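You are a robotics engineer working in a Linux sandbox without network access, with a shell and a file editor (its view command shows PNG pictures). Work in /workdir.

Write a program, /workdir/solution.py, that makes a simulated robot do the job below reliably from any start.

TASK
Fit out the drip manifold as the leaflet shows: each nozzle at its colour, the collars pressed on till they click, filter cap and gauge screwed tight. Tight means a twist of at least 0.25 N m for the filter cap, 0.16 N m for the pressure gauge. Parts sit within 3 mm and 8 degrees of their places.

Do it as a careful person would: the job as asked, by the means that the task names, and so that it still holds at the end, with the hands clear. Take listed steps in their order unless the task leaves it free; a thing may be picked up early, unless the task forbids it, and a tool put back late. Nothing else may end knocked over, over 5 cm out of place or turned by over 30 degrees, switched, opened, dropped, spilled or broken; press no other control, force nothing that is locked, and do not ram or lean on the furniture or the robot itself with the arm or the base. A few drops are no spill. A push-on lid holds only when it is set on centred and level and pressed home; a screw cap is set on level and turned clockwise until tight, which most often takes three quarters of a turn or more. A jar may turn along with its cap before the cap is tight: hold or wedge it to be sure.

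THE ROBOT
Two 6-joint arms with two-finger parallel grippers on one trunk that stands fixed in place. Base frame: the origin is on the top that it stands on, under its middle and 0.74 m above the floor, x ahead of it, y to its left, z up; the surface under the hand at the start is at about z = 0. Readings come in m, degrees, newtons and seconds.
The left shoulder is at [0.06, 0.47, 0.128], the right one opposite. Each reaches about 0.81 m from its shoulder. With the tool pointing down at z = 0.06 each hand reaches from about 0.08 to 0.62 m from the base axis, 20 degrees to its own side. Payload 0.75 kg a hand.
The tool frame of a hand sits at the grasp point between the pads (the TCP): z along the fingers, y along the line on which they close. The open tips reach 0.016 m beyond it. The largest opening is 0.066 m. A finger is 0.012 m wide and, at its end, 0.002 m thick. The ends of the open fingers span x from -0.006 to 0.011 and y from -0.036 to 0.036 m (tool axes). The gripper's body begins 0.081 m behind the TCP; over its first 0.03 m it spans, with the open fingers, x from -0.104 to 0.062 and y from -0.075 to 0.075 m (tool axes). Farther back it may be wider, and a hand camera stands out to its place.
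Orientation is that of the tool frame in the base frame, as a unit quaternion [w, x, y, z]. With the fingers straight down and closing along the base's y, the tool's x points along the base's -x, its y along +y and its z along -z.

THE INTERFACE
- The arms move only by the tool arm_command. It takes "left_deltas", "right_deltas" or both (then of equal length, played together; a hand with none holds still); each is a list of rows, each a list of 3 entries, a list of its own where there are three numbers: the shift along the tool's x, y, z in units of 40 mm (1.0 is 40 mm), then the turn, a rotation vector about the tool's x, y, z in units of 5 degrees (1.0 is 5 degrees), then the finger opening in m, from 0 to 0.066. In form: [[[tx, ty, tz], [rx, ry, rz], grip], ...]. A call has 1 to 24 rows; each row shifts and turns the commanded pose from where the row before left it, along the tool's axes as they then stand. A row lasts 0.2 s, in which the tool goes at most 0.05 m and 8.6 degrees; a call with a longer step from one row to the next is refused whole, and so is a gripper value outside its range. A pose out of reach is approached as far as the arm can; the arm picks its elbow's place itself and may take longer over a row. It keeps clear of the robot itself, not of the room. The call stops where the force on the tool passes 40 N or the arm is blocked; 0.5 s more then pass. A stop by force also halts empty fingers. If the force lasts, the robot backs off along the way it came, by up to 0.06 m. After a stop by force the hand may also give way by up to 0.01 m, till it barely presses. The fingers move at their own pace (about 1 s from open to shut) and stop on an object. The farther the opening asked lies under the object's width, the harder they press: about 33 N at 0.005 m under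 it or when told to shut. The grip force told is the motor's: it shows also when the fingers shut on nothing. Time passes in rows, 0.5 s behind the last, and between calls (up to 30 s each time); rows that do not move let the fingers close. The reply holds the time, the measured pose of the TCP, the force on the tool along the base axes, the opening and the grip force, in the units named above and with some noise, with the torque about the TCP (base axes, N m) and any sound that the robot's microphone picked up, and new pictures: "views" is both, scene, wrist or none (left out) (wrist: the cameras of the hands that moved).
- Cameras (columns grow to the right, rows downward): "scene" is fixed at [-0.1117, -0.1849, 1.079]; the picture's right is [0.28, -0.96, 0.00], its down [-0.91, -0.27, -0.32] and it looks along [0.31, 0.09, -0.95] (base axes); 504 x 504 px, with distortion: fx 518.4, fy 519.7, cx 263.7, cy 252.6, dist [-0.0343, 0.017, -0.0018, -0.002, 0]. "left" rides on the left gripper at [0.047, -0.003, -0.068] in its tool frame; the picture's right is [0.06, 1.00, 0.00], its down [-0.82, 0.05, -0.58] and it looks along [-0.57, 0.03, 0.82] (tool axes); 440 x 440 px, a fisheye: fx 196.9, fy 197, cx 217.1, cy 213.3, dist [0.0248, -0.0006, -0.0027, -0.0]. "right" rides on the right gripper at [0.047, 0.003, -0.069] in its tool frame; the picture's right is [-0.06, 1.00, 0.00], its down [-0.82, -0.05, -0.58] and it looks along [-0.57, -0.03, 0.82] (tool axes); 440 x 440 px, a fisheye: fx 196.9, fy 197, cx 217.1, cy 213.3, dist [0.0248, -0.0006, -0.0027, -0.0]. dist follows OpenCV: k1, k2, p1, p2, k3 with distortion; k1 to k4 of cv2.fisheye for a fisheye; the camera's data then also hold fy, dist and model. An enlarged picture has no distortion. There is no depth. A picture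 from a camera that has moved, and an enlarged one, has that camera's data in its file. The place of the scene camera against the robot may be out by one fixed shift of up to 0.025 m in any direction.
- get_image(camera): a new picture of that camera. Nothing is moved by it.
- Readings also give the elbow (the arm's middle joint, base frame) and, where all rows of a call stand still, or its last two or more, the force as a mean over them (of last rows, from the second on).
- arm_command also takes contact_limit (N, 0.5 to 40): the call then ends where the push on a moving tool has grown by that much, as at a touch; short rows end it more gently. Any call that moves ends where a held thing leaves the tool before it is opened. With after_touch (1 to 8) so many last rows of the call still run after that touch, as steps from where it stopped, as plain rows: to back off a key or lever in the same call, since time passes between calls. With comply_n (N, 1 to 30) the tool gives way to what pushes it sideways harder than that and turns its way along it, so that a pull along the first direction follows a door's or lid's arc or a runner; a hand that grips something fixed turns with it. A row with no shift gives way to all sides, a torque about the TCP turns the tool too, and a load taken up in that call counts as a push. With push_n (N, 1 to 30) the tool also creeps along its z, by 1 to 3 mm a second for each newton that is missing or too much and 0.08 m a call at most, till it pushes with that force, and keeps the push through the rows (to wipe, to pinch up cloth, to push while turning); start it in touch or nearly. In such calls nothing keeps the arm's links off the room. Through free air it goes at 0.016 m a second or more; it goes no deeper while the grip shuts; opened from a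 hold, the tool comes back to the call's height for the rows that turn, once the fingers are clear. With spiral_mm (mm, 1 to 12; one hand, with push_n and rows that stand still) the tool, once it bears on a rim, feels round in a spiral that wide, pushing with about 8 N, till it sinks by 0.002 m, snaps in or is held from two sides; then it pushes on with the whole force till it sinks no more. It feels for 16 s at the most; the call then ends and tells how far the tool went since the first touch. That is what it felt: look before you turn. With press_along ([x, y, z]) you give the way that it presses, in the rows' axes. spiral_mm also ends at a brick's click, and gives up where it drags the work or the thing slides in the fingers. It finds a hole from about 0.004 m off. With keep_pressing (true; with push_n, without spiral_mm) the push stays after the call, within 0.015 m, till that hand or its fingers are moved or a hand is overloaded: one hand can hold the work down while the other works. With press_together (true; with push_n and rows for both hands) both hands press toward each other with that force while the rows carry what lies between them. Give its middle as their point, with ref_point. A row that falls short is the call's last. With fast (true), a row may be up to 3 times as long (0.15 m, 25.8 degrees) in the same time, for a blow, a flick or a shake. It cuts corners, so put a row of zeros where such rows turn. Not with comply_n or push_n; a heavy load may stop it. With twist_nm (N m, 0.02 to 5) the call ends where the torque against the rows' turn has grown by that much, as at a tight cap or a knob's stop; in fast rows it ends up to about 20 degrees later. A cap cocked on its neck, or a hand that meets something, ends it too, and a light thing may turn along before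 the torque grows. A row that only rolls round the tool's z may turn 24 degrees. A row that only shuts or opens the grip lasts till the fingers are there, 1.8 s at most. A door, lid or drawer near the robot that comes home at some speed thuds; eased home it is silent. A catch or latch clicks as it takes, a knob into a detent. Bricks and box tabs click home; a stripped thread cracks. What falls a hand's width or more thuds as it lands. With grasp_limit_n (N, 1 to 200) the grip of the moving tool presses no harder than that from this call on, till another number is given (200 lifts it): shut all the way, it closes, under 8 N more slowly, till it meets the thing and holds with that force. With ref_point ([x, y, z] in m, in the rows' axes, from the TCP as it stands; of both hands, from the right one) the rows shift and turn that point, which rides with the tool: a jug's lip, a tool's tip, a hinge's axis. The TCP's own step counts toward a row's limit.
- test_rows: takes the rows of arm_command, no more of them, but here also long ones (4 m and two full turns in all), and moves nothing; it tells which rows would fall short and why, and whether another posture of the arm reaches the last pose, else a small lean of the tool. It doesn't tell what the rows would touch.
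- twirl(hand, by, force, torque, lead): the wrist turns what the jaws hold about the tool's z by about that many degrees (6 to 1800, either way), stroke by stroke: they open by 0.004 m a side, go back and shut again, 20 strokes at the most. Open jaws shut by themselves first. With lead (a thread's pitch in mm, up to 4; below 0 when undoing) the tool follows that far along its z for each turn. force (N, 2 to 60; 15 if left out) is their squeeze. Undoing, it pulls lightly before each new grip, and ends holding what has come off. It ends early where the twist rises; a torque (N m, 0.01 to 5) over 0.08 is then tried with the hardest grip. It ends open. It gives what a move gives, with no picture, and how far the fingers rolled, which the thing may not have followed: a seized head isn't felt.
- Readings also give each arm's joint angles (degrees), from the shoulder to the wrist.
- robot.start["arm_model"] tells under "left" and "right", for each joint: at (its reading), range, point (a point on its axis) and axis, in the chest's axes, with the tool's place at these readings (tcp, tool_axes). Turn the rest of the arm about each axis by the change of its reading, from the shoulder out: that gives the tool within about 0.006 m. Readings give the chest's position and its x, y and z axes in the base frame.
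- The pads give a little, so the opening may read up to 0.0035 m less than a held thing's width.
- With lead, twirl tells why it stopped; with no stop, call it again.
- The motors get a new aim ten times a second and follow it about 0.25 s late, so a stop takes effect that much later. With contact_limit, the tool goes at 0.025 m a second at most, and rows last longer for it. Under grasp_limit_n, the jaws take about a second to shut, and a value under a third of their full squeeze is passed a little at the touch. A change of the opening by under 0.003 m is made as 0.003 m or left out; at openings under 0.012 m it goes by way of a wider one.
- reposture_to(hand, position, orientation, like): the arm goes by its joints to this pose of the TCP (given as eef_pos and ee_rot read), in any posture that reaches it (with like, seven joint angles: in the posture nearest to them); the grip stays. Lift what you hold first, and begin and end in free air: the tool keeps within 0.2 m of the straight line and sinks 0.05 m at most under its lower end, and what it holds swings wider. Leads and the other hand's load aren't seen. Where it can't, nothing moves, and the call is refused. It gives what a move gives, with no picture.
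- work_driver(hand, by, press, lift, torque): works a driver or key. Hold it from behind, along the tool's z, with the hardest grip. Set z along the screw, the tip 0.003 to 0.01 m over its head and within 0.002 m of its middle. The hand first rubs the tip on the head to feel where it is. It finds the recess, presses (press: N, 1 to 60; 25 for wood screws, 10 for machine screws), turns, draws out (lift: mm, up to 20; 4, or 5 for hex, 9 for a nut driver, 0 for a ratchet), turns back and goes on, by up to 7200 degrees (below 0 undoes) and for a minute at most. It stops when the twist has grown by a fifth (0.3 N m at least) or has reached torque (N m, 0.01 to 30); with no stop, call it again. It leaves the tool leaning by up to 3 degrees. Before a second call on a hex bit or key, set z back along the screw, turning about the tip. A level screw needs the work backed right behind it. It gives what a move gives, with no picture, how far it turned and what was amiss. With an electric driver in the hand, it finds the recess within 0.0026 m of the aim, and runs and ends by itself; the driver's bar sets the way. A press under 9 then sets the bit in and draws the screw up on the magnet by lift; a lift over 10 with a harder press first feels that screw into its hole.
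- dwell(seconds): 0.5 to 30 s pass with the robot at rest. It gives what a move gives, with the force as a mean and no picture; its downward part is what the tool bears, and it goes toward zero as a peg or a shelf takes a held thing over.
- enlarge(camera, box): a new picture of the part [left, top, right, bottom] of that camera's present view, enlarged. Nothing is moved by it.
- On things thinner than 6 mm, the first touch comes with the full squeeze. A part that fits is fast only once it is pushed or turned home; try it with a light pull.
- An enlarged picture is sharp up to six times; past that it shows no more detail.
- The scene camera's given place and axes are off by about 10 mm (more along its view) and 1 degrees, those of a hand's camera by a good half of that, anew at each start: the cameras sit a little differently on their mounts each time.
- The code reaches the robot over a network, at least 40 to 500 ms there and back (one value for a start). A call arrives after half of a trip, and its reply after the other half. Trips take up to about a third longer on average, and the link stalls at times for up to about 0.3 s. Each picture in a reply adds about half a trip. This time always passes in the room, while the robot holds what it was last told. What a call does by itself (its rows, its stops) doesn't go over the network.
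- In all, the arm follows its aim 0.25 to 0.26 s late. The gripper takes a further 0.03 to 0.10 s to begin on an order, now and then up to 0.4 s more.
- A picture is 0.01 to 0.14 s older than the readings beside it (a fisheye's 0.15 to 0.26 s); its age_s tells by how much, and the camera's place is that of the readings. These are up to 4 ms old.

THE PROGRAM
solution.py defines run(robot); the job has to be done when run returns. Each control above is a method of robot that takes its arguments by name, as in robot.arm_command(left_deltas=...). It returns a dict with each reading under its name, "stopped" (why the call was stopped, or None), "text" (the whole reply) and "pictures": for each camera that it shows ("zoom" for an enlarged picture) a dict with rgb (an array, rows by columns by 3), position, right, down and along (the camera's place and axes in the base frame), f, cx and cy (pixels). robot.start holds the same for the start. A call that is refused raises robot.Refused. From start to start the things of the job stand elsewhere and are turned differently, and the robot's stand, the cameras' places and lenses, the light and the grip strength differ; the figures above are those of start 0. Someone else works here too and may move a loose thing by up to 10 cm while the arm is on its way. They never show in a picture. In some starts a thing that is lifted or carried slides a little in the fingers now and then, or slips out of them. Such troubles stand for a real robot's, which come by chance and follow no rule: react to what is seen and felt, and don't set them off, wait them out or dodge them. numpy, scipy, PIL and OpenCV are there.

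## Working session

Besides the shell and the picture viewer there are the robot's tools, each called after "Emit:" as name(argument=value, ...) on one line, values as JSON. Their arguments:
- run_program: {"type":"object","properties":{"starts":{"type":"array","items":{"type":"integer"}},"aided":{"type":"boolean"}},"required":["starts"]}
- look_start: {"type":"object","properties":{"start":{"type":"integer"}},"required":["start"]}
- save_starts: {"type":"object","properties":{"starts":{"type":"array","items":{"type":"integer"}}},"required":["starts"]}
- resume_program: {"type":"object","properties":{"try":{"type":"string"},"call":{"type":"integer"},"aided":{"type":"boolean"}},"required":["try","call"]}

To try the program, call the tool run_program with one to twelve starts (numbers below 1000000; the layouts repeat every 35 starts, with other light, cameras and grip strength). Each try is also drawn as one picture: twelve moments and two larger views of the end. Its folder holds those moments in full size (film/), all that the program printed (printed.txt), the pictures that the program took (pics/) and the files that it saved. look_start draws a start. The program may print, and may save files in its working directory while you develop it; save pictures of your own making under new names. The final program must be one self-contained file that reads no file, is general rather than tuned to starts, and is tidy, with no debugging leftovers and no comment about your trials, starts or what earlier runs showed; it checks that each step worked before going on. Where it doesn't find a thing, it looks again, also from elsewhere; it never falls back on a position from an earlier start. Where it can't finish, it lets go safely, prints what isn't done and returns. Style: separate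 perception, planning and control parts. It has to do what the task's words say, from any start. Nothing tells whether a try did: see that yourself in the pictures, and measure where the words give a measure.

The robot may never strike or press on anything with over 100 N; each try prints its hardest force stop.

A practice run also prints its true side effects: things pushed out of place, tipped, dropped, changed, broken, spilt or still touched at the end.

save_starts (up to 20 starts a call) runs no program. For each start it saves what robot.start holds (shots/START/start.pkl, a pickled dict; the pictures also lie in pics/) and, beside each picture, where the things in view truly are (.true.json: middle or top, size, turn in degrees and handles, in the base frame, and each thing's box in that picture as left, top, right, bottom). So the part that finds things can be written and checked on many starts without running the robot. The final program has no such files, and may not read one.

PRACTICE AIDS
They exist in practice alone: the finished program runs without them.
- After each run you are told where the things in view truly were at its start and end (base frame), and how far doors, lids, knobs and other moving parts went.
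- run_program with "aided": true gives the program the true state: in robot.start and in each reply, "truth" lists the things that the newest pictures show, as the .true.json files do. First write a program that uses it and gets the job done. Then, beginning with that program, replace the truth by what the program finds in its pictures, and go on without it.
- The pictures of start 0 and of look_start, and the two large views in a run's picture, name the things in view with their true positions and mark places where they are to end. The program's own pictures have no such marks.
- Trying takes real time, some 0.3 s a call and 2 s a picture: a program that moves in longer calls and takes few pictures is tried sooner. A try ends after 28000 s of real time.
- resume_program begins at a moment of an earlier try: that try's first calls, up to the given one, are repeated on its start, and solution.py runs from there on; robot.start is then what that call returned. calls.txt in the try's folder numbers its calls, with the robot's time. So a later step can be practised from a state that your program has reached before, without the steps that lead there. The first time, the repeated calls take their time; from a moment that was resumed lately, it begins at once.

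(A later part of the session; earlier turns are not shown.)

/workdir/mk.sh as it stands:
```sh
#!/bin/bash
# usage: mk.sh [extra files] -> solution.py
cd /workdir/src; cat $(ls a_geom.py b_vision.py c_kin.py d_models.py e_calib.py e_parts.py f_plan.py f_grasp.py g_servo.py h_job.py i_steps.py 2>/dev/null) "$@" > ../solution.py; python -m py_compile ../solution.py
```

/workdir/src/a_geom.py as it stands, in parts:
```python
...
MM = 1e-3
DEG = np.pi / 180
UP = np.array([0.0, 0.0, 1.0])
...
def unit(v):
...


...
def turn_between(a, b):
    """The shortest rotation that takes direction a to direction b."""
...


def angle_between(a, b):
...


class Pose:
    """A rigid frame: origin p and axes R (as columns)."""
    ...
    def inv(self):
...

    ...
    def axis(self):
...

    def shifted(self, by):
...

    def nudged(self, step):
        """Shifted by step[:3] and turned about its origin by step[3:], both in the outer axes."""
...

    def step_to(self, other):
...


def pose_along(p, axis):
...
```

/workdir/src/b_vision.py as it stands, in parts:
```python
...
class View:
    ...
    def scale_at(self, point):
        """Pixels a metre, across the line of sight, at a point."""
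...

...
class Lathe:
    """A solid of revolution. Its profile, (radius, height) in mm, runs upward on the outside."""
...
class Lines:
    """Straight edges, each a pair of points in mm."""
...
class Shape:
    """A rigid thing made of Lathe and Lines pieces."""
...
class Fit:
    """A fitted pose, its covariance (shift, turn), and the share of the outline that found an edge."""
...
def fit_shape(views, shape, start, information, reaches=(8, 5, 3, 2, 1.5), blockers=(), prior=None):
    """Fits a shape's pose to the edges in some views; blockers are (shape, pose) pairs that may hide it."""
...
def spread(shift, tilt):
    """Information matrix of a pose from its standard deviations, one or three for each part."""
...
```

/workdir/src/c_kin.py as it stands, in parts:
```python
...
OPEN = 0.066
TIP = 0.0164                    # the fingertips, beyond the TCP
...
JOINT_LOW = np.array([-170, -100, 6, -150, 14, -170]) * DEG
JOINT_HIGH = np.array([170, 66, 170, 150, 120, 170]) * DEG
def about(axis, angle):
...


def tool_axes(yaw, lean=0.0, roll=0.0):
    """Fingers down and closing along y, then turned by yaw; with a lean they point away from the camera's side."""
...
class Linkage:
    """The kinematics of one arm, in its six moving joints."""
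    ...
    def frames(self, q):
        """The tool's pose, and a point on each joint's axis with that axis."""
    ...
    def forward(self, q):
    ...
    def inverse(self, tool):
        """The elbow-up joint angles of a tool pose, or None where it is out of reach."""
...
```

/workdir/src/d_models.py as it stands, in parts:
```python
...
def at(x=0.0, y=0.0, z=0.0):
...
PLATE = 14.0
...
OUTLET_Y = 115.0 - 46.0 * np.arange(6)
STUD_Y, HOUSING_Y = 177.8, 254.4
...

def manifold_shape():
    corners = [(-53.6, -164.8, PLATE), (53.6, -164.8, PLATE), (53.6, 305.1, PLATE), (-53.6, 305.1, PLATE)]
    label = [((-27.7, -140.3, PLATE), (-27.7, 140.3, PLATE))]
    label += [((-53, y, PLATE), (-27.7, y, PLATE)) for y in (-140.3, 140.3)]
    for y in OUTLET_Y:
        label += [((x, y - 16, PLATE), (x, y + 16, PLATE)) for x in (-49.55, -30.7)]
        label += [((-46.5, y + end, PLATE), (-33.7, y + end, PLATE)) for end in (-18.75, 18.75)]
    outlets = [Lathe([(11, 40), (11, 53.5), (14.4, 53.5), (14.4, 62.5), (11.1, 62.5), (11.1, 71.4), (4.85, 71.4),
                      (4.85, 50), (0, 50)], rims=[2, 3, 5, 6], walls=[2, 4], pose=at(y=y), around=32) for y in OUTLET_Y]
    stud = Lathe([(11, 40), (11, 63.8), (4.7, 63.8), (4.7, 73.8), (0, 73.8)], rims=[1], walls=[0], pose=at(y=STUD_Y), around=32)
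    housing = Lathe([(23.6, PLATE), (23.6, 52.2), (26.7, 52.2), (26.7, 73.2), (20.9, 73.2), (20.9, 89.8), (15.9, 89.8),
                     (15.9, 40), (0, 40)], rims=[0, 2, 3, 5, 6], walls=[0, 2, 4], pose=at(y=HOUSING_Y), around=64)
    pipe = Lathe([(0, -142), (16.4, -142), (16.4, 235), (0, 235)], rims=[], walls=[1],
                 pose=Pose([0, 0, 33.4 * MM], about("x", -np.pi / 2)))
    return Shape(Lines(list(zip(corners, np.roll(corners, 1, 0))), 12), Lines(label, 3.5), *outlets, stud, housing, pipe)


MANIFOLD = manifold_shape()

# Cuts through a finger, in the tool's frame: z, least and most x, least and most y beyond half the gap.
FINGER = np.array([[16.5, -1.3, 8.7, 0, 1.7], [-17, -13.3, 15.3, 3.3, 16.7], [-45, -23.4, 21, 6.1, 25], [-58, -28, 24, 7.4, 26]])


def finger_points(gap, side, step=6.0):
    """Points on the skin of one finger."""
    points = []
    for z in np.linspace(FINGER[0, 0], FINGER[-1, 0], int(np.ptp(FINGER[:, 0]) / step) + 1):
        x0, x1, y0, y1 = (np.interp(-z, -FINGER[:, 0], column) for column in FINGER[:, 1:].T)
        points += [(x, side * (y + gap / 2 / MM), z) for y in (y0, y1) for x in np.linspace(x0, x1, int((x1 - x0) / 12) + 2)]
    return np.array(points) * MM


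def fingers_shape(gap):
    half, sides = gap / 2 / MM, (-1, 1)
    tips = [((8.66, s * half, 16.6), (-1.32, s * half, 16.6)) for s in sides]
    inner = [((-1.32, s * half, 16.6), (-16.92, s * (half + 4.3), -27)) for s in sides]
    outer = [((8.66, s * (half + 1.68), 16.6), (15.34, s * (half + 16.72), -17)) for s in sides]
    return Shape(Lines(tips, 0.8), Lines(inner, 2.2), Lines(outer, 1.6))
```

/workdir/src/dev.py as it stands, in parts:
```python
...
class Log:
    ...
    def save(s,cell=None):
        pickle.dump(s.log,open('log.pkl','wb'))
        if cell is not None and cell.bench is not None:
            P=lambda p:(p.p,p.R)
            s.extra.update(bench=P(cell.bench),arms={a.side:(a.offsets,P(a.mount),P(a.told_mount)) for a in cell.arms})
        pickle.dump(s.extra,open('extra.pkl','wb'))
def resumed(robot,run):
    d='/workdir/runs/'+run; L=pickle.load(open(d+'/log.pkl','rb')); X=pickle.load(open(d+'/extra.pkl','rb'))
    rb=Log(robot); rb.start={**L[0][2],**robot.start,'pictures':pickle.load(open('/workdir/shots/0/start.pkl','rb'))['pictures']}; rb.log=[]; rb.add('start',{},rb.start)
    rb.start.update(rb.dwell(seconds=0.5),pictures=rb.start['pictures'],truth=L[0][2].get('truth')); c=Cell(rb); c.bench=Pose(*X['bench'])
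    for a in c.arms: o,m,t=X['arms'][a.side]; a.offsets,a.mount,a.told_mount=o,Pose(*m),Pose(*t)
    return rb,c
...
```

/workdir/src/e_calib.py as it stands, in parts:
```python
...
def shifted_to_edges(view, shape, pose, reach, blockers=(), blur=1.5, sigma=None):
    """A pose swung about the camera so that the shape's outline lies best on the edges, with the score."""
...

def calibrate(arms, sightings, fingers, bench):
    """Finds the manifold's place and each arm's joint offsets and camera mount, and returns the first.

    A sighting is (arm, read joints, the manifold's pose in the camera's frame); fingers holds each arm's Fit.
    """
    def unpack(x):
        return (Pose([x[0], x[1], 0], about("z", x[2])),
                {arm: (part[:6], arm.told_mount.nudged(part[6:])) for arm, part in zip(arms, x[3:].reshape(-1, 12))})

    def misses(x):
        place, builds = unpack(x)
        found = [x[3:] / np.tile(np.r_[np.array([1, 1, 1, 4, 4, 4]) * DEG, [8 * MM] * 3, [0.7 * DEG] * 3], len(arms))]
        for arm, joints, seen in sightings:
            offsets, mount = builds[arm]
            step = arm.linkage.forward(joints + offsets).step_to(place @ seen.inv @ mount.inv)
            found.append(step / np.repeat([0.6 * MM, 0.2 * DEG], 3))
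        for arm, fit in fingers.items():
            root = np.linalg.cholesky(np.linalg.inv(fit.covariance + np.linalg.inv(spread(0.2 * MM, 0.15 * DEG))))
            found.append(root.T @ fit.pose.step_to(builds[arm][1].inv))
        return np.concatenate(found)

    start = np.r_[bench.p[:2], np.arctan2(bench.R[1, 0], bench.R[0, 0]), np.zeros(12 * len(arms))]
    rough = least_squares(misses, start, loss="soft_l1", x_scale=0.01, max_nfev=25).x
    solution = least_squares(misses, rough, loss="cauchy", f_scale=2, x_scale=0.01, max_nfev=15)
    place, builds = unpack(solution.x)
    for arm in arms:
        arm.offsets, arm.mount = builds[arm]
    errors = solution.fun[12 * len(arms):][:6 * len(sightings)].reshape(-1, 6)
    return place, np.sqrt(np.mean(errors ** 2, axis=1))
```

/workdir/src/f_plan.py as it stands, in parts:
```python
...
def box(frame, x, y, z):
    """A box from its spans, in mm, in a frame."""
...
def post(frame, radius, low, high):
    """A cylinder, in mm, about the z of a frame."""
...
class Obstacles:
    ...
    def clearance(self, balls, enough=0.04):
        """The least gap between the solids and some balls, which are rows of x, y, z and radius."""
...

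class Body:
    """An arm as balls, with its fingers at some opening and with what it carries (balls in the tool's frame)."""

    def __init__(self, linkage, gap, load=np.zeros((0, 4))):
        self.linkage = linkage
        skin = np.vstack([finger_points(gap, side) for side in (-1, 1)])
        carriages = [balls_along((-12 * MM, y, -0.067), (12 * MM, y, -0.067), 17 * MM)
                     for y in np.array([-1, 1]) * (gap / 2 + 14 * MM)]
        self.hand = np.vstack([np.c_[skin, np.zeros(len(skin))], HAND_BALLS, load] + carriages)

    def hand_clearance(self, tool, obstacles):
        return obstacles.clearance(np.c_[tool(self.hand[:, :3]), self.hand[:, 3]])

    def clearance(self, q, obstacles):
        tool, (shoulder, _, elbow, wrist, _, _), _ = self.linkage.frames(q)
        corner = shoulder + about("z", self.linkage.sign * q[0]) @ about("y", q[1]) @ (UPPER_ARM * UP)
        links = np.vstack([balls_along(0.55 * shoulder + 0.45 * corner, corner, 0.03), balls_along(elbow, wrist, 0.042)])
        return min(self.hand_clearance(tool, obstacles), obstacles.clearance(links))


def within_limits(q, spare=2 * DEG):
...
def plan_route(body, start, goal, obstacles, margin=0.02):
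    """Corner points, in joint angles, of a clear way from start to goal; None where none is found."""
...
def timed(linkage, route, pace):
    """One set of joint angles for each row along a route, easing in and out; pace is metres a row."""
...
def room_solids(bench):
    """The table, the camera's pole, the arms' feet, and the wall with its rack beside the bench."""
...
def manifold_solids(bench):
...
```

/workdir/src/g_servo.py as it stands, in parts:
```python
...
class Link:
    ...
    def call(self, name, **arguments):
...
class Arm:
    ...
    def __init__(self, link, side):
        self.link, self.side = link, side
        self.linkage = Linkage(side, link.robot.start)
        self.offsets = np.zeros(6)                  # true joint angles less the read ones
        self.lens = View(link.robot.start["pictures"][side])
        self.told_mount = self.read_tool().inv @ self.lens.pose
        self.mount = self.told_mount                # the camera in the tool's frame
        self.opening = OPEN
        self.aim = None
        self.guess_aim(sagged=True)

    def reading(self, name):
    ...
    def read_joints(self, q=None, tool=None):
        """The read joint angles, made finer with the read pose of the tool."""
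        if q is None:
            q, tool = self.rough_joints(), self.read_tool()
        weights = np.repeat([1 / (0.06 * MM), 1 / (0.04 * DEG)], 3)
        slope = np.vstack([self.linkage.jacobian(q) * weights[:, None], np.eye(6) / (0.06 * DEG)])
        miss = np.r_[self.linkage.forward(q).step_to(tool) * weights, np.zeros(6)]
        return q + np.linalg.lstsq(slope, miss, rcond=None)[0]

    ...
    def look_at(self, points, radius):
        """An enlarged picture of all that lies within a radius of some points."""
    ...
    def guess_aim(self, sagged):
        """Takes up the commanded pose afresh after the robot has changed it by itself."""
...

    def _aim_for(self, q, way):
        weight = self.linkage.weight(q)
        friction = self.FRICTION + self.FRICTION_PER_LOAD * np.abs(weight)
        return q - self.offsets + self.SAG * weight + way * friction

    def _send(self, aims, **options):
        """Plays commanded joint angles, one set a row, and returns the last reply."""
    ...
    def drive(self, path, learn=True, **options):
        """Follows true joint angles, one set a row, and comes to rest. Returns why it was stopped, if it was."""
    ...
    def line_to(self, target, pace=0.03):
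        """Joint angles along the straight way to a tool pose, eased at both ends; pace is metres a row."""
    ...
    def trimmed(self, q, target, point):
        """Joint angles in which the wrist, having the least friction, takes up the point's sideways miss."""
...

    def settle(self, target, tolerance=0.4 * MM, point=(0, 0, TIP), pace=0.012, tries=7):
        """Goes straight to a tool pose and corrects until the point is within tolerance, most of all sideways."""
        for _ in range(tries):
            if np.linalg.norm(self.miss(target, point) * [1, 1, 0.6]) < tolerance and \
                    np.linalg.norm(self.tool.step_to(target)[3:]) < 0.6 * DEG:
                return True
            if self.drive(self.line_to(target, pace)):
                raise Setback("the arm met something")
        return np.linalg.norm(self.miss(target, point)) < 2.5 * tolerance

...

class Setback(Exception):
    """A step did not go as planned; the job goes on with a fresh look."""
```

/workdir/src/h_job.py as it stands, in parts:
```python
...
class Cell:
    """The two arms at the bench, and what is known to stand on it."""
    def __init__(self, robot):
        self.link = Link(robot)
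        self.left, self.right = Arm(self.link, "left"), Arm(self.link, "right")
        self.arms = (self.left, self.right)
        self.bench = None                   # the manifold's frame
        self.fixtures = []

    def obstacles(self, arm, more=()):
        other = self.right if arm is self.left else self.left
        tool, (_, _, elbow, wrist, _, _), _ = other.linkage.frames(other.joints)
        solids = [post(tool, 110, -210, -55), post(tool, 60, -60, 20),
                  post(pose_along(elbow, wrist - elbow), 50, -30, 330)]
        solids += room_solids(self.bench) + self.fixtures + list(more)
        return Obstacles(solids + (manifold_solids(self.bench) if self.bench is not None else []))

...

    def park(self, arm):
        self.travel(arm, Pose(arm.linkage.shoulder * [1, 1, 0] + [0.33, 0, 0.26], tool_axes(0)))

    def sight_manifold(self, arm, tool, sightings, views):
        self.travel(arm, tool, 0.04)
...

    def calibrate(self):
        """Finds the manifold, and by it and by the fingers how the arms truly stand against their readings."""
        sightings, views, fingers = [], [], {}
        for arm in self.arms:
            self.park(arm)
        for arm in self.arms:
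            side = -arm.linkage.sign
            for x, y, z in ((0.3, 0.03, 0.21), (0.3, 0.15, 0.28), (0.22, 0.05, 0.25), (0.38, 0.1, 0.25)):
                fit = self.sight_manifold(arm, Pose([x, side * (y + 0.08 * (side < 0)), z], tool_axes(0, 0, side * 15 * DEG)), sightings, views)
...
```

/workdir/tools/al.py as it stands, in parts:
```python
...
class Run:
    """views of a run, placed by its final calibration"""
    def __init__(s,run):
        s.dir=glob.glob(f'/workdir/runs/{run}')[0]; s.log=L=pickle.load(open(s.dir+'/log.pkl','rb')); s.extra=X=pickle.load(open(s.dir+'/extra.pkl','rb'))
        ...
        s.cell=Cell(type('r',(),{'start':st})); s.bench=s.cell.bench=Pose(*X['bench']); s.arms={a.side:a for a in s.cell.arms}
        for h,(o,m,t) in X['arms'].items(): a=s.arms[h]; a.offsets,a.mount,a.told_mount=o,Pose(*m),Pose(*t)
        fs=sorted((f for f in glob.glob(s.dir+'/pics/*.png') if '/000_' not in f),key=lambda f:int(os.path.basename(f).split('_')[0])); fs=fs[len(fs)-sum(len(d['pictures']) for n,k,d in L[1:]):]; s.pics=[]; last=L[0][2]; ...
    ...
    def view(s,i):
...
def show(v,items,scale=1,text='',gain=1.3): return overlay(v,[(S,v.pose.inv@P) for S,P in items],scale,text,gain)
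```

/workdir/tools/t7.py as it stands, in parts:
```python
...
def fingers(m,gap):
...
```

```bash
cd /workdir
python - <<'E'
s=open('src/e_calib.py').read()
a=s.index("def calibrate")
s=s[:a]+'''def calibrate(arms, sightings, fingers, bench):
    """Finds the manifold's place and each arm's joint offsets, camera mount and foot; returns the place and the misfits.

    A sighting is (arm, read joints, the manifold's pose in the camera's frame); fingers holds each arm's Fit.
    """
    usual = np.r_[np.array([1, 1, 1, 4, 4, 4]) * DEG, [8 * MM] * 3, [0.7 * DEG] * 3, [6 * MM] * 3]

    def unpack(x):
        return (Pose([x[0], x[1], 0], about("z", x[2])),
                {arm: (part[:6], arm.told_mount.nudged(part[6:12]), part[12:])
                 for arm, part in zip(arms, x[3:].reshape(len(arms), -1))})

    def misses(x):
        place, builds = unpack(x)
        found = []
        for arm, joints, seen in sightings:
            offsets, mount, foot = builds[arm]
            step = arm.nominal.forward(joints + offsets).shifted(foot).step_to(place @ seen.inv @ mount.inv)
            found.append(step / np.repeat([0.5 * MM, 0.17 * DEG], 3))
        for arm, fit in fingers.items():
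            root = np.linalg.cholesky(np.linalg.inv(fit.covariance + np.linalg.inv(spread(0.2 * MM, 0.15 * DEG))))
            found.append(root.T @ fit.pose.step_to(builds[arm][1].inv))
        return np.concatenate(found + [x[3:] / np.tile(usual, len(arms))])

    start = np.r_[bench.p[:2], np.arctan2(bench.R[1, 0], bench.R[0, 0]), np.zeros(len(usual) * len(arms))]
    rough = least_squares(misses, start, loss="soft_l1", x_scale=0.01, max_nfev=25).x
    solution = least_squares(misses, rough, loss="cauchy", f_scale=2.5, x_scale=0.01, max_nfev=15)
    place, builds = unpack(solution.x)
    for arm in arms:
        arm.offsets, arm.mount, foot = builds[arm]
        arm.linkage.shoulder = arm.nominal.shoulder + foot
    return place, np.sqrt(np.mean(solution.fun[:6 * len(sightings)].reshape(-1, 6) ** 2, axis=1))
'''
open('src/e_calib.py','w').write(s)

s=open('src/d_models.py').read()
a=s.index("def manifold_shape"); b=s.index("MANIFOLD = ")
s=s[:a]+'''OUTLET_TOP, STUD_TOP, SHOULDER, NECK_TOP = 71.4, 73.9, 73.3, 90.0
OUTLETS = [Lathe([(11, 40), (11, 53.3), (14.5, 53.3), (14.5, 62.4), (11, 62.4), (11, OUTLET_TOP), (6.12, OUTLET_TOP),
                  (5.1, 70.4), (5.1, 50), (0, 50)], rims=[2, 3, 5, 6, 7], walls=[2, 4], pose=at(y=y), around=40)
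           for y in OUTLET_Y]
STUD = Lathe([(11, 48), (11, 63.8), (4.95, 63.8), (4.95, 72.7), (4, STUD_TOP), (0, STUD_TOP)], rims=[1, 2, 4],
             walls=[0, 2], pose=at(y=STUD_Y))
HOUSING = Lathe([(23.8, PLATE), (23.8, 52.5), (26.7, 52.5), (26.7, SHOULDER), (20.8, SHOULDER), (20.8, NECK_TOP),
                 (16.95, NECK_TOP), (15.7, 88.8), (15.7, 40), (0, 40)], rims=[0, 2, 3, 5, 6, 7], walls=[0, 2, 4],
                pose=at(y=HOUSING_Y), around=64)
PIPE = Lathe([(0, -142), (16.4, -142), (16.4, 235), (0, 235)], rims=[], walls=[1],
             pose=Pose([0, 0, 33.4 * MM], about("x", -np.pi / 2)))


def manifold_shape():
    corners = [(-53.6, -164.8, PLATE), (53.6, -164.8, PLATE), (53.6, 305.1, PLATE), (-53.6, 305.1, PLATE)]
    label = [((-27.7, -140.3, PLATE), (-27.7, 140.3, PLATE))]
    label += [((-53, y, PLATE), (-27.7, y, PLATE)) for y in (-140.3, 140.3)]
    for y in OUTLET_Y:
        label += [((x, y - 16, PLATE), (x, y + 16, PLATE)) for x in (-49.55, -30.7)]
        label += [((-46.5, y + end, PLATE), (-33.7, y + end, PLATE)) for end in (-18.75, 18.75)]
    return Shape(Lines(list(zip(corners, np.roll(corners, 1, 0))), 12), Lines(label, 3.5), *OUTLETS, STUD, HOUSING, PIPE)


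'''+s[b:]
s=s.replace("MANIFOLD = manifold_shape()\n",'''MANIFOLD = manifold_shape()


class Kind:
    """A sort of part. Its frame lies in the middle of its foot, with z up its axis.

    bulk: cylinders (radius, low, high) that enclose it; width, grip: how thick it is where the fingertips take it, and
    how high up that is; squeeze: the grip's force in N.
    """

    def __init__(self, name, lathe, bulk, width, grip, squeeze):
        self.name, self.shape, self.bulk = name, Shape(lathe), bulk
        self.width, self.grip, self.squeeze = width * MM, grip * MM, squeeze
        self.radius, self.height = lathe.profile.max(0)
        self.middle = UP * self.height / 2
        self.size = np.hypot(self.radius, self.height / 2)


SCREEN = Kind("filter screen",
              Lathe([(0, 0), (14.4, 0), (15.35, 1), (15.35, 7), (14.7, 7), (14.7, 55), (15.35, 55), (15.35, 61), (14.4, 62),
                     (0, 62)], rims=[2, 3, 6, 7], walls=[2, 4, 6]), [(15.5, 0, 62)], 30, 48, 12)
RING = Kind("sealing ring", Lathe([(22.5, 0), (26.7, 0), (26.7, 5), (22.5, 5), (22.5, 0)], rims=[0, 1, 2, 3], walls=[1],
                                  around=64), [(27, 0, 5)], 53.4, 0, 3)
CAP = Kind("filter cap", Lathe([(0, 0), (26.7, 0), (26.7, 39.3), (25.7, 43.4), (15, 46.4), (0, 48)], rims=[1, 3],
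                               walls=[1, 2], around=64), [(27.5, 0, 48)], 54, 24, 20)
GAUGE = Kind("pressure gauge",
             Lathe([(0, 9), (6.3, 9), (6.3, 0), (11, 0), (11, 18), (21, 18), (21, 33), (19.7, 34.2), (0, 34.2)],
                   rims=[2, 3, 5, 6, 7], walls=[3, 5], around=56), [(11, 0, 18), (21, 18, 34)], 42, 21, 20)
NOZZLE = Kind("nozzle",
              Lathe([(0, 0), (3.6, 0), (4.85, 1.5), (4.85, 13), (10.5, 13), (10.5, 16), (6.05, 16), (6.05, 35), (2.9, 39.2),
                     (2.9, 44), (4, 44), (2.45, 52), (0, 52)], rims=[1, 4, 5, 10, 11], walls=[2, 4, 6, 7, 8, 10], around=40),
              [(5, 0, 13), (10.5, 13, 16), (6, 16, 37), (4, 37, 52)], 12, 19, 25)
COLLAR = Kind("lock collar", Lathe([(11.5, 0), (14.55, 0), (14.55, 16), (6.3, 16), (6.3, 13.2), (11.5, 13.2), (11.5, 0)],
                                   rims=[1, 2, 3], walls=[1]), [(15, 0, 16)], 29.5, 5, 25)


class Thing:
    """One part, and where it was last seen."""

    def __init__(self, kind, pose, colour=None):
        self.kind, self.pose, self.colour = kind, pose, colour

    @property
    def name(self):
        return f"{self.colour} {self.kind.name}" if self.kind is NOZZLE else self.kind.name

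    @property
    def middle(self):
        return self.pose(self.kind.middle)

    @property
    def tilt(self):
        return angle_between(self.pose.axis, UP)
''')
open('src/d_models.py','w').write(s)

s=open('src/g_servo.py').read()
s=s.replace("        self.linkage = Linkage(side, link.robot.start)\n","        self.nominal = Linkage(side, link.robot.start)\n        self.linkage = Linkage(side, link.robot.start)          # with its foot where it truly is\n")
s=s.replace("miss = np.r_[self.linkage.forward(q).step_to(tool)","miss = np.r_[self.nominal.forward(q).step_to(tool)")
s=s.replace('''    def _aim_for(self, q, way):
        weight = self.linkage.weight(q)
''','''    def _aim_for(self, q, way, load=0.0):
        weight = self.linkage.weight(q) + load
''')
a=s.index("    def settle(self"); b=s.index("class Setback")
s=s[:a]+'''    def go(self, target, pace=0.015):
        """Goes straight to a tool pose through free air."""
        if self.drive(self.line_to(target, pace)):
            raise Setback("the arm met something")

    def centre(self, target, point=(0, 0, TIP), tolerance=0.5 * MM):
        """Brings a point that rides with the tool straight over or under its place in the target pose."""
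        for _ in range(6):
            miss = np.linalg.norm(self.miss(target, point)[:2])
            if miss < tolerance:
                break
            if miss > 3 * MM or angle_between(self.tool.axis, target.axis) > 1.2 * DEG:
                self.go(target)
            else:
                self.drive([self.trimmed(self.joints, target, point)])

    def advance(self, shift, target=None, point=(0, 0, TIP), **options):
        """A short, slow step; with a target, the point is kept over its place in that pose."""
        start, end = self.joints, self.line_to(self.tool.shifted(shift))[-1]
        if target is not None:
            end = self.trimmed(end, target, point)
        rows = int(np.linalg.norm(shift) / (3 * MM)) + 2
        return self.drive(list(np.linspace(start, end, rows + 1)[1:]), **options)

    def press(self, force, point, give=2 * MM):
        """Presses a point that rides with the tool straight down with about this force, and eases off again."""
        start, end = self.joints, self.line_to(self.tool.shifted(-give * UP))[-1]
        tool, centres, axes = self.linkage.frames(start)
        load, way = np.cross(axes, tool(point) - centres) @ (force * UP), np.sign(end - start) * [0, 1, 1, 0, 1, 0]
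        shares = np.r_[np.linspace(0, 1, int(force / 4) + 3), 1, 1]
        reply = self._send([self._aim_for(start + share * (end - start), way, share * load) for share in shares])
        self._send([self._aim_for(self.joints, 0 * way, share * load) for share in (0.5, 0.15, 0.05)])
        return reply

    def set_fingers(self, opening, force=None):
        self.opening = float(np.clip(opening, 0, OPEN))
        options = {} if force is None else {"grasp_limit_n": force}
        return self._send([self.aim] * 2, **options)


'''+s[b:]
open('src/g_servo.py','w').write(s)

s=open('src/dev.py').read()
s=s.replace("P(a.told_mount)) for","P(a.told_mount),a.linkage.shoulder) for").replace("o,m,t=X['arms'][a.side]; a.offsets","o,m,t,a.linkage.shoulder=X['arms'][a.side]; a.offsets")
open('src/dev.py','w').write(s)
s=open('tools/al.py').read()
s=s.replace("for h,(o,m,t) in X['arms'].items(): a=s.arms[h];","for h,(o,m,t,*sh) in X['arms'].items(): a=s.arms[h]; a.linkage.shoulder=(sh or [a.nominal.shoulder])[0];")
open('tools/al.py','w').write(s)

s=open('src/h_job.py').read()
a=s.index("    def obstacles"); b=s.index("    def park")
s=s[:a]+'''    def solids(self, arm, without=()):
        other = self.right if arm is self.left else self.left
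        tool, (_, _, elbow, wrist, _, _), _ = other.linkage.frames(other.joints)
        solids = [post(tool, 110, -210, -55), post(tool, 60, -60, 20), post(pose_along(elbow, wrist - elbow), 50, -30, 330)]
        solids += room_solids(self.bench) + self.fixtures + (manifold_solids(self.bench) if self.bench is not None else [])
        return solids + [post(thing.pose, *bulk) for thing in self.loose + self.fitted if thing not in without
                         for bulk in thing.kind.bulk]

    def obstacles(self, arm, without=()):
        return Obstacles(self.solids(arm, without))

    def travel(self, arm, tool, margin=0.02, opening=None, load=NO_LOAD):
        """Takes a hand to a pose by a clear way, and sets the fingers' opening as it goes."""
        goal = arm.linkage.inverse(tool)
        if not within_limits(goal):
            raise Setback("a pose is out of reach")
        body = Body(arm.linkage, max(arm.gap, opening or 0), load)
        route = plan_route(body, arm.joints, goal, self.obstacles(arm), margin)
        if route is None:
            raise Setback("no clear way was found")
        arm.opening = opening or arm.opening
        if arm.drive(timed(arm.linkage, route, 0.03 if len(load) else 0.04)):
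            raise Setback("the arm met something on its way")

'''+s[b:]
s=s.replace("        self.fixtures = []\n","        self.fixtures = []                  # solids of the leaflet and the holders\n        self.loose, self.fitted = [], []\n")
s=s.replace("tool_axes(0)))\n\n    def sight","tool_axes(0)), opening=OPEN)\n\n    def sight")
open('src/h_job.py','w').write(s)
s=open('src/f_plan.py').read()
s=s.replace("class Body:","NO_LOAD = np.zeros((0, 4))\n\n\nclass Body:").replace("load=np.zeros((0, 4))","load=NO_LOAD")
open('src/f_plan.py','w').write(s)
E
cat > src/f_grasp.py <<'E'


# ----------------------------------------------------------------------------
# Planning: grasps
# ----------------------------------------------------------------------------

YAWS = np.arange(-180, 180, 10) * DEG
HOVER = 0.022                   # a carried part is sighted this far above the mouth of its seat


def level_spin(pose):
    """The same axis and foot, with y level: the spin of a round part means nothing."""
    if angle_between(pose.axis, UP) < 5 * DEG:
        return pose_along(pose.p, pose.axis)
    y = unit(np.cross(UP, pose.axis))
    return Pose(pose.p, np.c_[np.cross(y, pose.axis), y, pose.axis])


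def grasp_pose(kind, yaw, lean):
    """The tool's pose in a part's frame. Parts that are screwed on lie on the tool's own axis."""
    pad = np.array([0.0 if kind in (CAP, GAUGE) and lean == 0 else 3.2 * MM, 0, TIP])
    axes = tool_axes(yaw, lean)
    return Pose(UP * (kind.grip + 4.5 * MM * abs(np.sin(lean))) - axes @ pad, axes)


def load_balls(kind, held):
    """A part, at a pose in the tool's frame, as balls."""
    rim = np.array([(np.cos(a), np.sin(a), 0) for a in np.arange(10) * np.pi / 5])
    points = np.vstack([rim * radius + UP * z for radius, low, high in kind.bulk for z in (low, high)]) * MM
    return np.c_[held(points), np.zeros(len(points))]


def posture_cost(linkage, q, last):
    """Stretched arms and joints near their ends are less exact, and long ways take time."""
    room = np.minimum(q - JOINT_LOW, JOINT_HIGH - q)
    return (np.maximum(0, 1 - room / (15 * DEG)).sum() + 2 * max(0, 1 - q[2] / (60 * DEG)) + 0.3 * abs(q[3])
            + 0.1 * np.abs(q - last).sum())


def rate_poses(body, tools, obstacles, last, least):
    """The cost of working at a row of tool poses, or None where one is out of reach or too close to something."""
    linkage, gap = body.linkage, 1.0
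    joints = [linkage.inverse(tool) for tool in tools]
    if not all(within_limits(q, 4 * DEG) for q in joints) or np.ptp(joints, axis=0).max() > 0.8:
        return None
    for q in joints:
        gap = min(gap, body.clearance(q, obstacles))
        if gap < least:
            return None
    return posture_cost(linkage, joints[0], last) + 3 * max(0, 1 - gap / 0.012) ** 2


def spun(seat, yaw, held):
    """The tool's pose that puts a held part on a seat, turned by yaw about the seat's axis."""
    return seat @ Pose(R=about("z", yaw)) @ held.inv


def plan_placing(linkage, kind, held, seat, rise, obstacles, last):
    """The best turn about the seat's axis for setting a held part in, as (cost, yaw), or None."""
    body, found = Body(linkage, min(kind.width + 0.008, OPEN)), []
    for yaw in YAWS:
        tool = spun(seat, yaw, held)
        cost = rate_poses(body, [tool, tool.shifted(rise * UP), tool.shifted((rise + 0.02) * UP)], obstacles, last, 1 * MM)
        if cost is not None:
            found.append((cost, yaw))
    return min(found, default=None)


class Grasp:
    def __init__(self, cost, lean, opening, pose, back):
        self.cost, self.lean, self.opening = cost, lean, opening
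        self.pose = pose            # the tool in the part's frame
        self.back = back            # how far behind it the fingers are clear of the part


def plan_grasp(linkage, thing, leans, obstacles, last):
    """The best grasp of a thing; leans holds what each lean costs later on."""
    kind, frame, found = thing.kind, level_spin(thing.pose), []
    back = kind.height - kind.grip + 0.018 if thing.tilt < 20 * DEG else 0.045
    for spare in (0.014, 0.008):
        opening = min(kind.width + spare, OPEN)
        body = Body(linkage, opening)
        for lean, later in sorted(leans.items(), key=lambda item: item[1]):
            if found and later > min(grasp.cost for grasp in found):
                break
            for yaw in YAWS:
                pose = grasp_pose(kind, yaw, lean)
                tool = frame @ pose
                if abs(tool.R[2, 1]) > 0.3 or tool.axis[2] > -0.35 or tool((3.2 * MM, 0, TIP))[2] - abs(tool.R[2, 1]) * opening / 2 < 2.5 * MM:
                    continue
                row = [tool, tool @ at(z=-back / MM / 2), tool @ at(z=-back / MM), tool.shifted(0.03 * UP)]
                cost = rate_poses(body, row, obstacles, last, 1.5 * MM)
                if cost is not None:
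                    found.append(Grasp(cost + later + 4 * abs(tool.R[2, 1]) + 80 * (0.014 - spare), lean, opening, pose, back))
    return min(found, key=lambda grasp: grasp.cost, default=None)
E
cat > src/x_run.py <<'E'
KINDS={k.name:k for k in (SCREEN,RING,CAP,GAUGE,COLLAR,NOZZLE)}
def things_from(T):
    out=[]
    for t in T:
        k=NOZZLE if t['name'].endswith('nozzle') else KINDS.get(t['name'])
        if k: out.append(Thing(k,Pose(np.array(t['centre'])-k.middle),t['name'].split()[0])); out[-1].t=t
    return out
def tell(c,name,X):
    T=[t for t in c.link.call('get_image',camera='scene')['truth'] if t['name']==name]
    t=min(T,key=lambda t:np.linalg.norm(t['centre']-X),default=None); print('   TRUTH',t and (t['centre'],t['tilt'],t['size']))
def refit(v,k,pose,reach,info,blockers=()):
    sc=v.scale_at(pose(k.middle)); P=shifted_to_edges(v,k.shape,pose,min(reach*sc,110),blockers,blur=2.5)[0]
    return fit_shape([v],k.shape,P,info,(10,7,5,3,2),blockers,prior=pose)
def do(c,a,th,seat,mouth,piece,force,twist=None):
    k=th.kind; print('==',th.name); seat=c.bench@seat; rise=mouth*MM-seat.p[2]+HOVER
    O=c.obstacles(a,[th]); leans={}
    for l in ([0] if twist or k is RING else [0,15,-15,30,-30]):
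        p=plan_placing(a.linkage,k,grasp_pose(k,0,l*DEG).inv,seat,rise,O,a.joints)
        if p: leans[l*DEG]=p[0]+abs(l)/25
    g=plan_grasp(a.linkage,th,leans,O,a.joints)
    c.travel(a,level_spin(th.pose)@g.pose@at(z=-g.back/MM-10),opening=g.opening)
    F=refit(a.look_at(th.middle,k.size+.014),k,th.pose,.013,spread([.02,.02,.001],.5*DEG)); th.pose=Pose(F.pose.p); 
    T=th.pose@g.pose; a.go(T@at(z=-g.back/MM+10)); a.centre(T@at(z=-g.back/MM+10)); a.go(T@at(z=-4),.008); a.advance(a.miss(T),T)
    print(' lean',round(g.lean/DEG),'fit',round(F.support,2),th.middle*1e3,'miss',a.miss(T)*1e3,(a.joints/DEG).round())
    r=a.set_fingers(0,k.squeeze); held=a.tool.inv@th.pose; print(' gap',a.gap,a.reading('gripper_force'))
    c.loose.remove(th); a.go(a.tool.shifted(.03*UP),.008)
    yaw=plan_placing(a.linkage,k,held,seat,rise,O,a.joints)[1]
    c.travel(a,spun(seat,yaw,held).shifted(rise*UP),load=load_balls(k,held))
    v=a.look_at([a.tool(held(k.middle)),seat.p*[1,1,0]+UP*(mouth-5)*MM],k.size+.003)
    F=refit(v,k,v.tool@held,.003,spread(.002,4*DEG)); h2=v.tool.inv@F.pose; print(' held',round(F.support,2),(h2.p-held.p)*1e3,(h2.axis-held.axis)/DEG,'gap',a.gap)
    held=Pose(h2.p,turn_between(held.axis,h2.axis)@held.R)
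    bl=[(k.shape,F.pose)]+[(t.kind.shape,t.pose) for t in c.fitted]
    G=fit_shape([v],Shape(piece,Lathe(PIPE.profile/MM,[],[],PIPE.pose)),c.bench,spread([.003,.003,.001],.02*DEG),(14,10,7,5,3,2),bl); off=G.pose(c.bench.inv(seat.p))-seat.p; print(' seat',round(G.support,2),G.count,off*1e3)
    T=spun(seat.shifted(off),yaw,held); P=held.p; H=lambda:-a.miss(T,P)[2]; entry=rise-HOVER
    a.go(T.shifted((entry+.007)*UP),.008); a.centre(T.shifted((entry+.007)*UP),P); tr=[]
    for i in range(25):
        h=H(); tr.append(f'{h*1e3:.1f}({np.linalg.norm(a.miss(T,P)[:2])*1e3:.1f},{a.reading("wrist_force")[2]:.0f})')
        if h<.001 or (i>1 and hs-h<.0008 and hss-h<.002): break
        hss=hs if i else 1; hs=h; step=min(.004 if h>entry-.005 else .007,h+.0005)
        a.advance(-step*UP,T if h>entry-.001 else None,P,learn=h>entry+.003)
    print(' '.join(tr))
    for f in force:
        r=a.press(f,P); print(' press',f,r[a.side+'_wrist_force'],r['stopped'],[l for l in r['text'].split('\n') if 'sound' in l or 'hear' in l or 'click' in l],round(H()*1e3,1))
        if 'click' in r['text']: break
    a.look_at(a.tool(held(k.middle)),k.size+.01)
    if twist:
        for i in range(2):
            r=c.link.call('twirl',hand=a.side,by=720,force=20,torque=twist,lead=twist*8); print([l for l in r['text'].split('\n') if not l.startswith(('left_','right','chest'))],round(H()*1e3,1),r['left_wrist_torque'],a.gap)
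            a.guess_aim(True)
            if r['stopped']: break
    a.set_fingers(min(k.width+.01,OPEN),200); a.go(a.tool.shifted(.04*UP),.01); th.pose=seat.shifted(off); c.fitted.append(th)
    v=a.look_at(th.middle,k.size+.01); tell(c,th.name,th.middle)
def run(robot):
    rb=Log(robot); c=Cell(rb)
    try:
        c.fixtures=[box(Pose([0.49,0,0],about('y',30*DEG)),(0,20),(-220,240),(0,320))]
        c.calibrate(); print('bench',c.bench.p*1e3,round(c.bench.R[1,0]*57.3,2),c.report[0].round(1),[(a.linkage.shoulder-a.nominal.shoulder)*1e3 for a in c.arms],len(rb.log)-1)
        c.loose=things_from(rb.start['truth']); get=lambda k,col=None:[t for t in c.loose if t.kind is k and col in(None,t.colour)][0]
        do(c,c.left,get(SCREEN),at(0,HOUSING_Y,50),NECK_TOP,HOUSING,[5])
        do(c,c.left,get(RING),at(0,HOUSING_Y,SHOULDER),NECK_TOP,HOUSING,[])
    except Exception: print(traceback.format_exc()[-700:])
    finally: rb.save(c)
E
./mk.sh dev.py x_run.py
```

```text
(no output)
```

Emit:
run_program(starts=[2], aided=true)

```text
start 2: the program ran to its end; ended at 197 s after 103 calls; force stops 1, the hardest at 42 N; side effects: drip screen is still touched; picture: runs/013_start2/film.png
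truly, at the start (base frame, m): green nozzle middle [0.171, -0.278, 0.026], turned -87.0 degrees; red nozzle middle [0.207, -0.213, 0.026], turned -108.0 degrees; red nozzle middle [0.338, -0.266, 0.026], turned 66.0 degrees; yellow nozzle middle [0.246, -0.393, 0.026], turned 50.0 degrees; green nozzle middle [0.352, -0.374, 0.029], turned -85.0 degrees; yellow nozzle middle [0.356, -0.416, 0.029], turned -85.0 degrees; filter screen middle [0.176, 0.025, 0.031], turned -156.0 degrees; sealing ring middle [0.443, 0.33, 0.019], turned -88.0 degrees; lock collar middle [0.414, -0.085, 0.008], turned -179.0 degrees; lock collar middle [0.435, -0.156, 0.008], turned 170.0 degrees; lock collar middle [0.402, -0.213, 0.008], turned -32.0 degrees; lock collar middle [0.46, -0.228, 0.008], turned 119.0 degrees; lock collar middle [0.501, -0.34, 0.008], turned 97.0 degrees; lock collar middle [0.368, -0.474, 0.008], turned 87.0 degrees; filter cap middle [0.223, 0.344, 0.024], turned 173.0 degrees; pressure gauge middle [0.446, 0.178, 0.017], turned -171.0 degrees
truly, at the end (base frame, m): green nozzle middle [0.171, -0.278, 0.026], turned -87.0 degrees; red nozzle middle [0.207, -0.213, 0.026], turned -108.0 degrees; red nozzle middle [0.338, -0.266, 0.026], turned 66.0 degrees; yellow nozzle middle [0.246, -0.393, 0.026], turned 50.0 degrees; green nozzle middle [0.352, -0.374, 0.029], turned -85.0 degrees; yellow nozzle middle [0.356, -0.416, 0.029], turned -85.0 degrees; filter screen middle [0.311, 0.164, 0.085], turned -139.0 degrees; sealing ring middle [0.442, 0.33, 0.019], turned -76.0 degrees; lock collar middle [0.414, -0.085, 0.008], turned -179.0 degrees; lock collar middle [0.435, -0.156, 0.008], turned 170.0 degrees; lock collar middle [0.402, -0.213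, 0.008], turned -32.0 degrees; lock collar middle [0.46, -0.228, 0.008], turned 119.0 degrees; lock collar middle [0.501, -0.34, 0.008], turned 97.0 degrees; lock collar middle [0.368, -0.474, 0.008], turned 87.0 degrees; filter cap middle [0.223, 0.344, 0.024], turned 173.0 degrees; pressure gauge middle [0.446, 0.178, 0.017], turned -171.0 degrees
bench [318.53 -85.93   0.  ] 0.51 [0.4 0.6 0.8 0.6 0.7 1.2 1.2 1.1 0.8 0.6 0.9 1.  0.7 1.4 0.9 0.9 1.2 1.1] [array([-0.72,  0.9 , -5.21]), array([ 0.72, -0.9 , -1.53])] 60
== filter screen
 lean 0 fit 0.52 [183.48  28.86  31.3 ] miss [0.05 0.44 1.52] [74. 25. 86.  0. 69. -6.]
 gap 0.0298 10.1
 held 0.49 [-1.22  0.41  0.29] [-0.1  -0.32  0.  ] gap 0.0298
 seat 0.81 247 [ 0.13  0.92 -0.16]
47.8(0.2,-1) 44.3(1.0,-0) 41.5(0.7,1) 38.5(0.9,0) 34.5(0.8,1) 27.2(0.8,2) 20.0(0.9,0) 13.8(1.2,0) 6.9(0.8,-1) 3.8(3.2,8) 3.8(4.5,9) 3.7(5.9,10)
 press 5 [-0.7, 1.4, 7.1] None [] 3.6
   TRUTH ([0.31, 0.165, 0.085], 0, [0.031, 0.031, 0.062])
== sealing ring
 lean 0 fit 0.27 [447.56 335.9   18.56] miss [ 1.6   0.32 -0.97] [ 19.  19. 101.   0.  59. -11.]
 gap 0.0333 0.0
 held 0.12 [-1.77  1.21 -0.5 ] [-0.6   0.89  0.01] gap 0.0004
 seat 0.85 139 [ 0.05  0.68 -0.43]
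Traceback (most recent call last):
  File "solution.py", line 1360, in run
    do(c,c.left,get(RING),at(0,HOUSING_Y,SHOULDER),NECK_TOP,HOUSING,[])
    ~~^^^^^^^^^^^^^^^^^^^^^^^^^^^^^^^^^^^^^^^^^^^^^^^^^^^^^^^^^^^^^^^^^
  File "solution.py", line 1335, in do
    a.go(T.shifted((entry+.007)*UP),.008); a.centre(T.shifted((entry+.007)*UP),P); tr=[]
                                           ~~~~~~~~^^^^^^^^^^^^^^^^^^^^^^^^^^^^^^
  File "solution.py", line 1136, in centre
    self.go(target)
    ~~~~~~~^^^^^^^^
  File "solution.py", line 1127, in go
    raise Setback("the arm met something")
<run_path>.Setback: the arm met something
```

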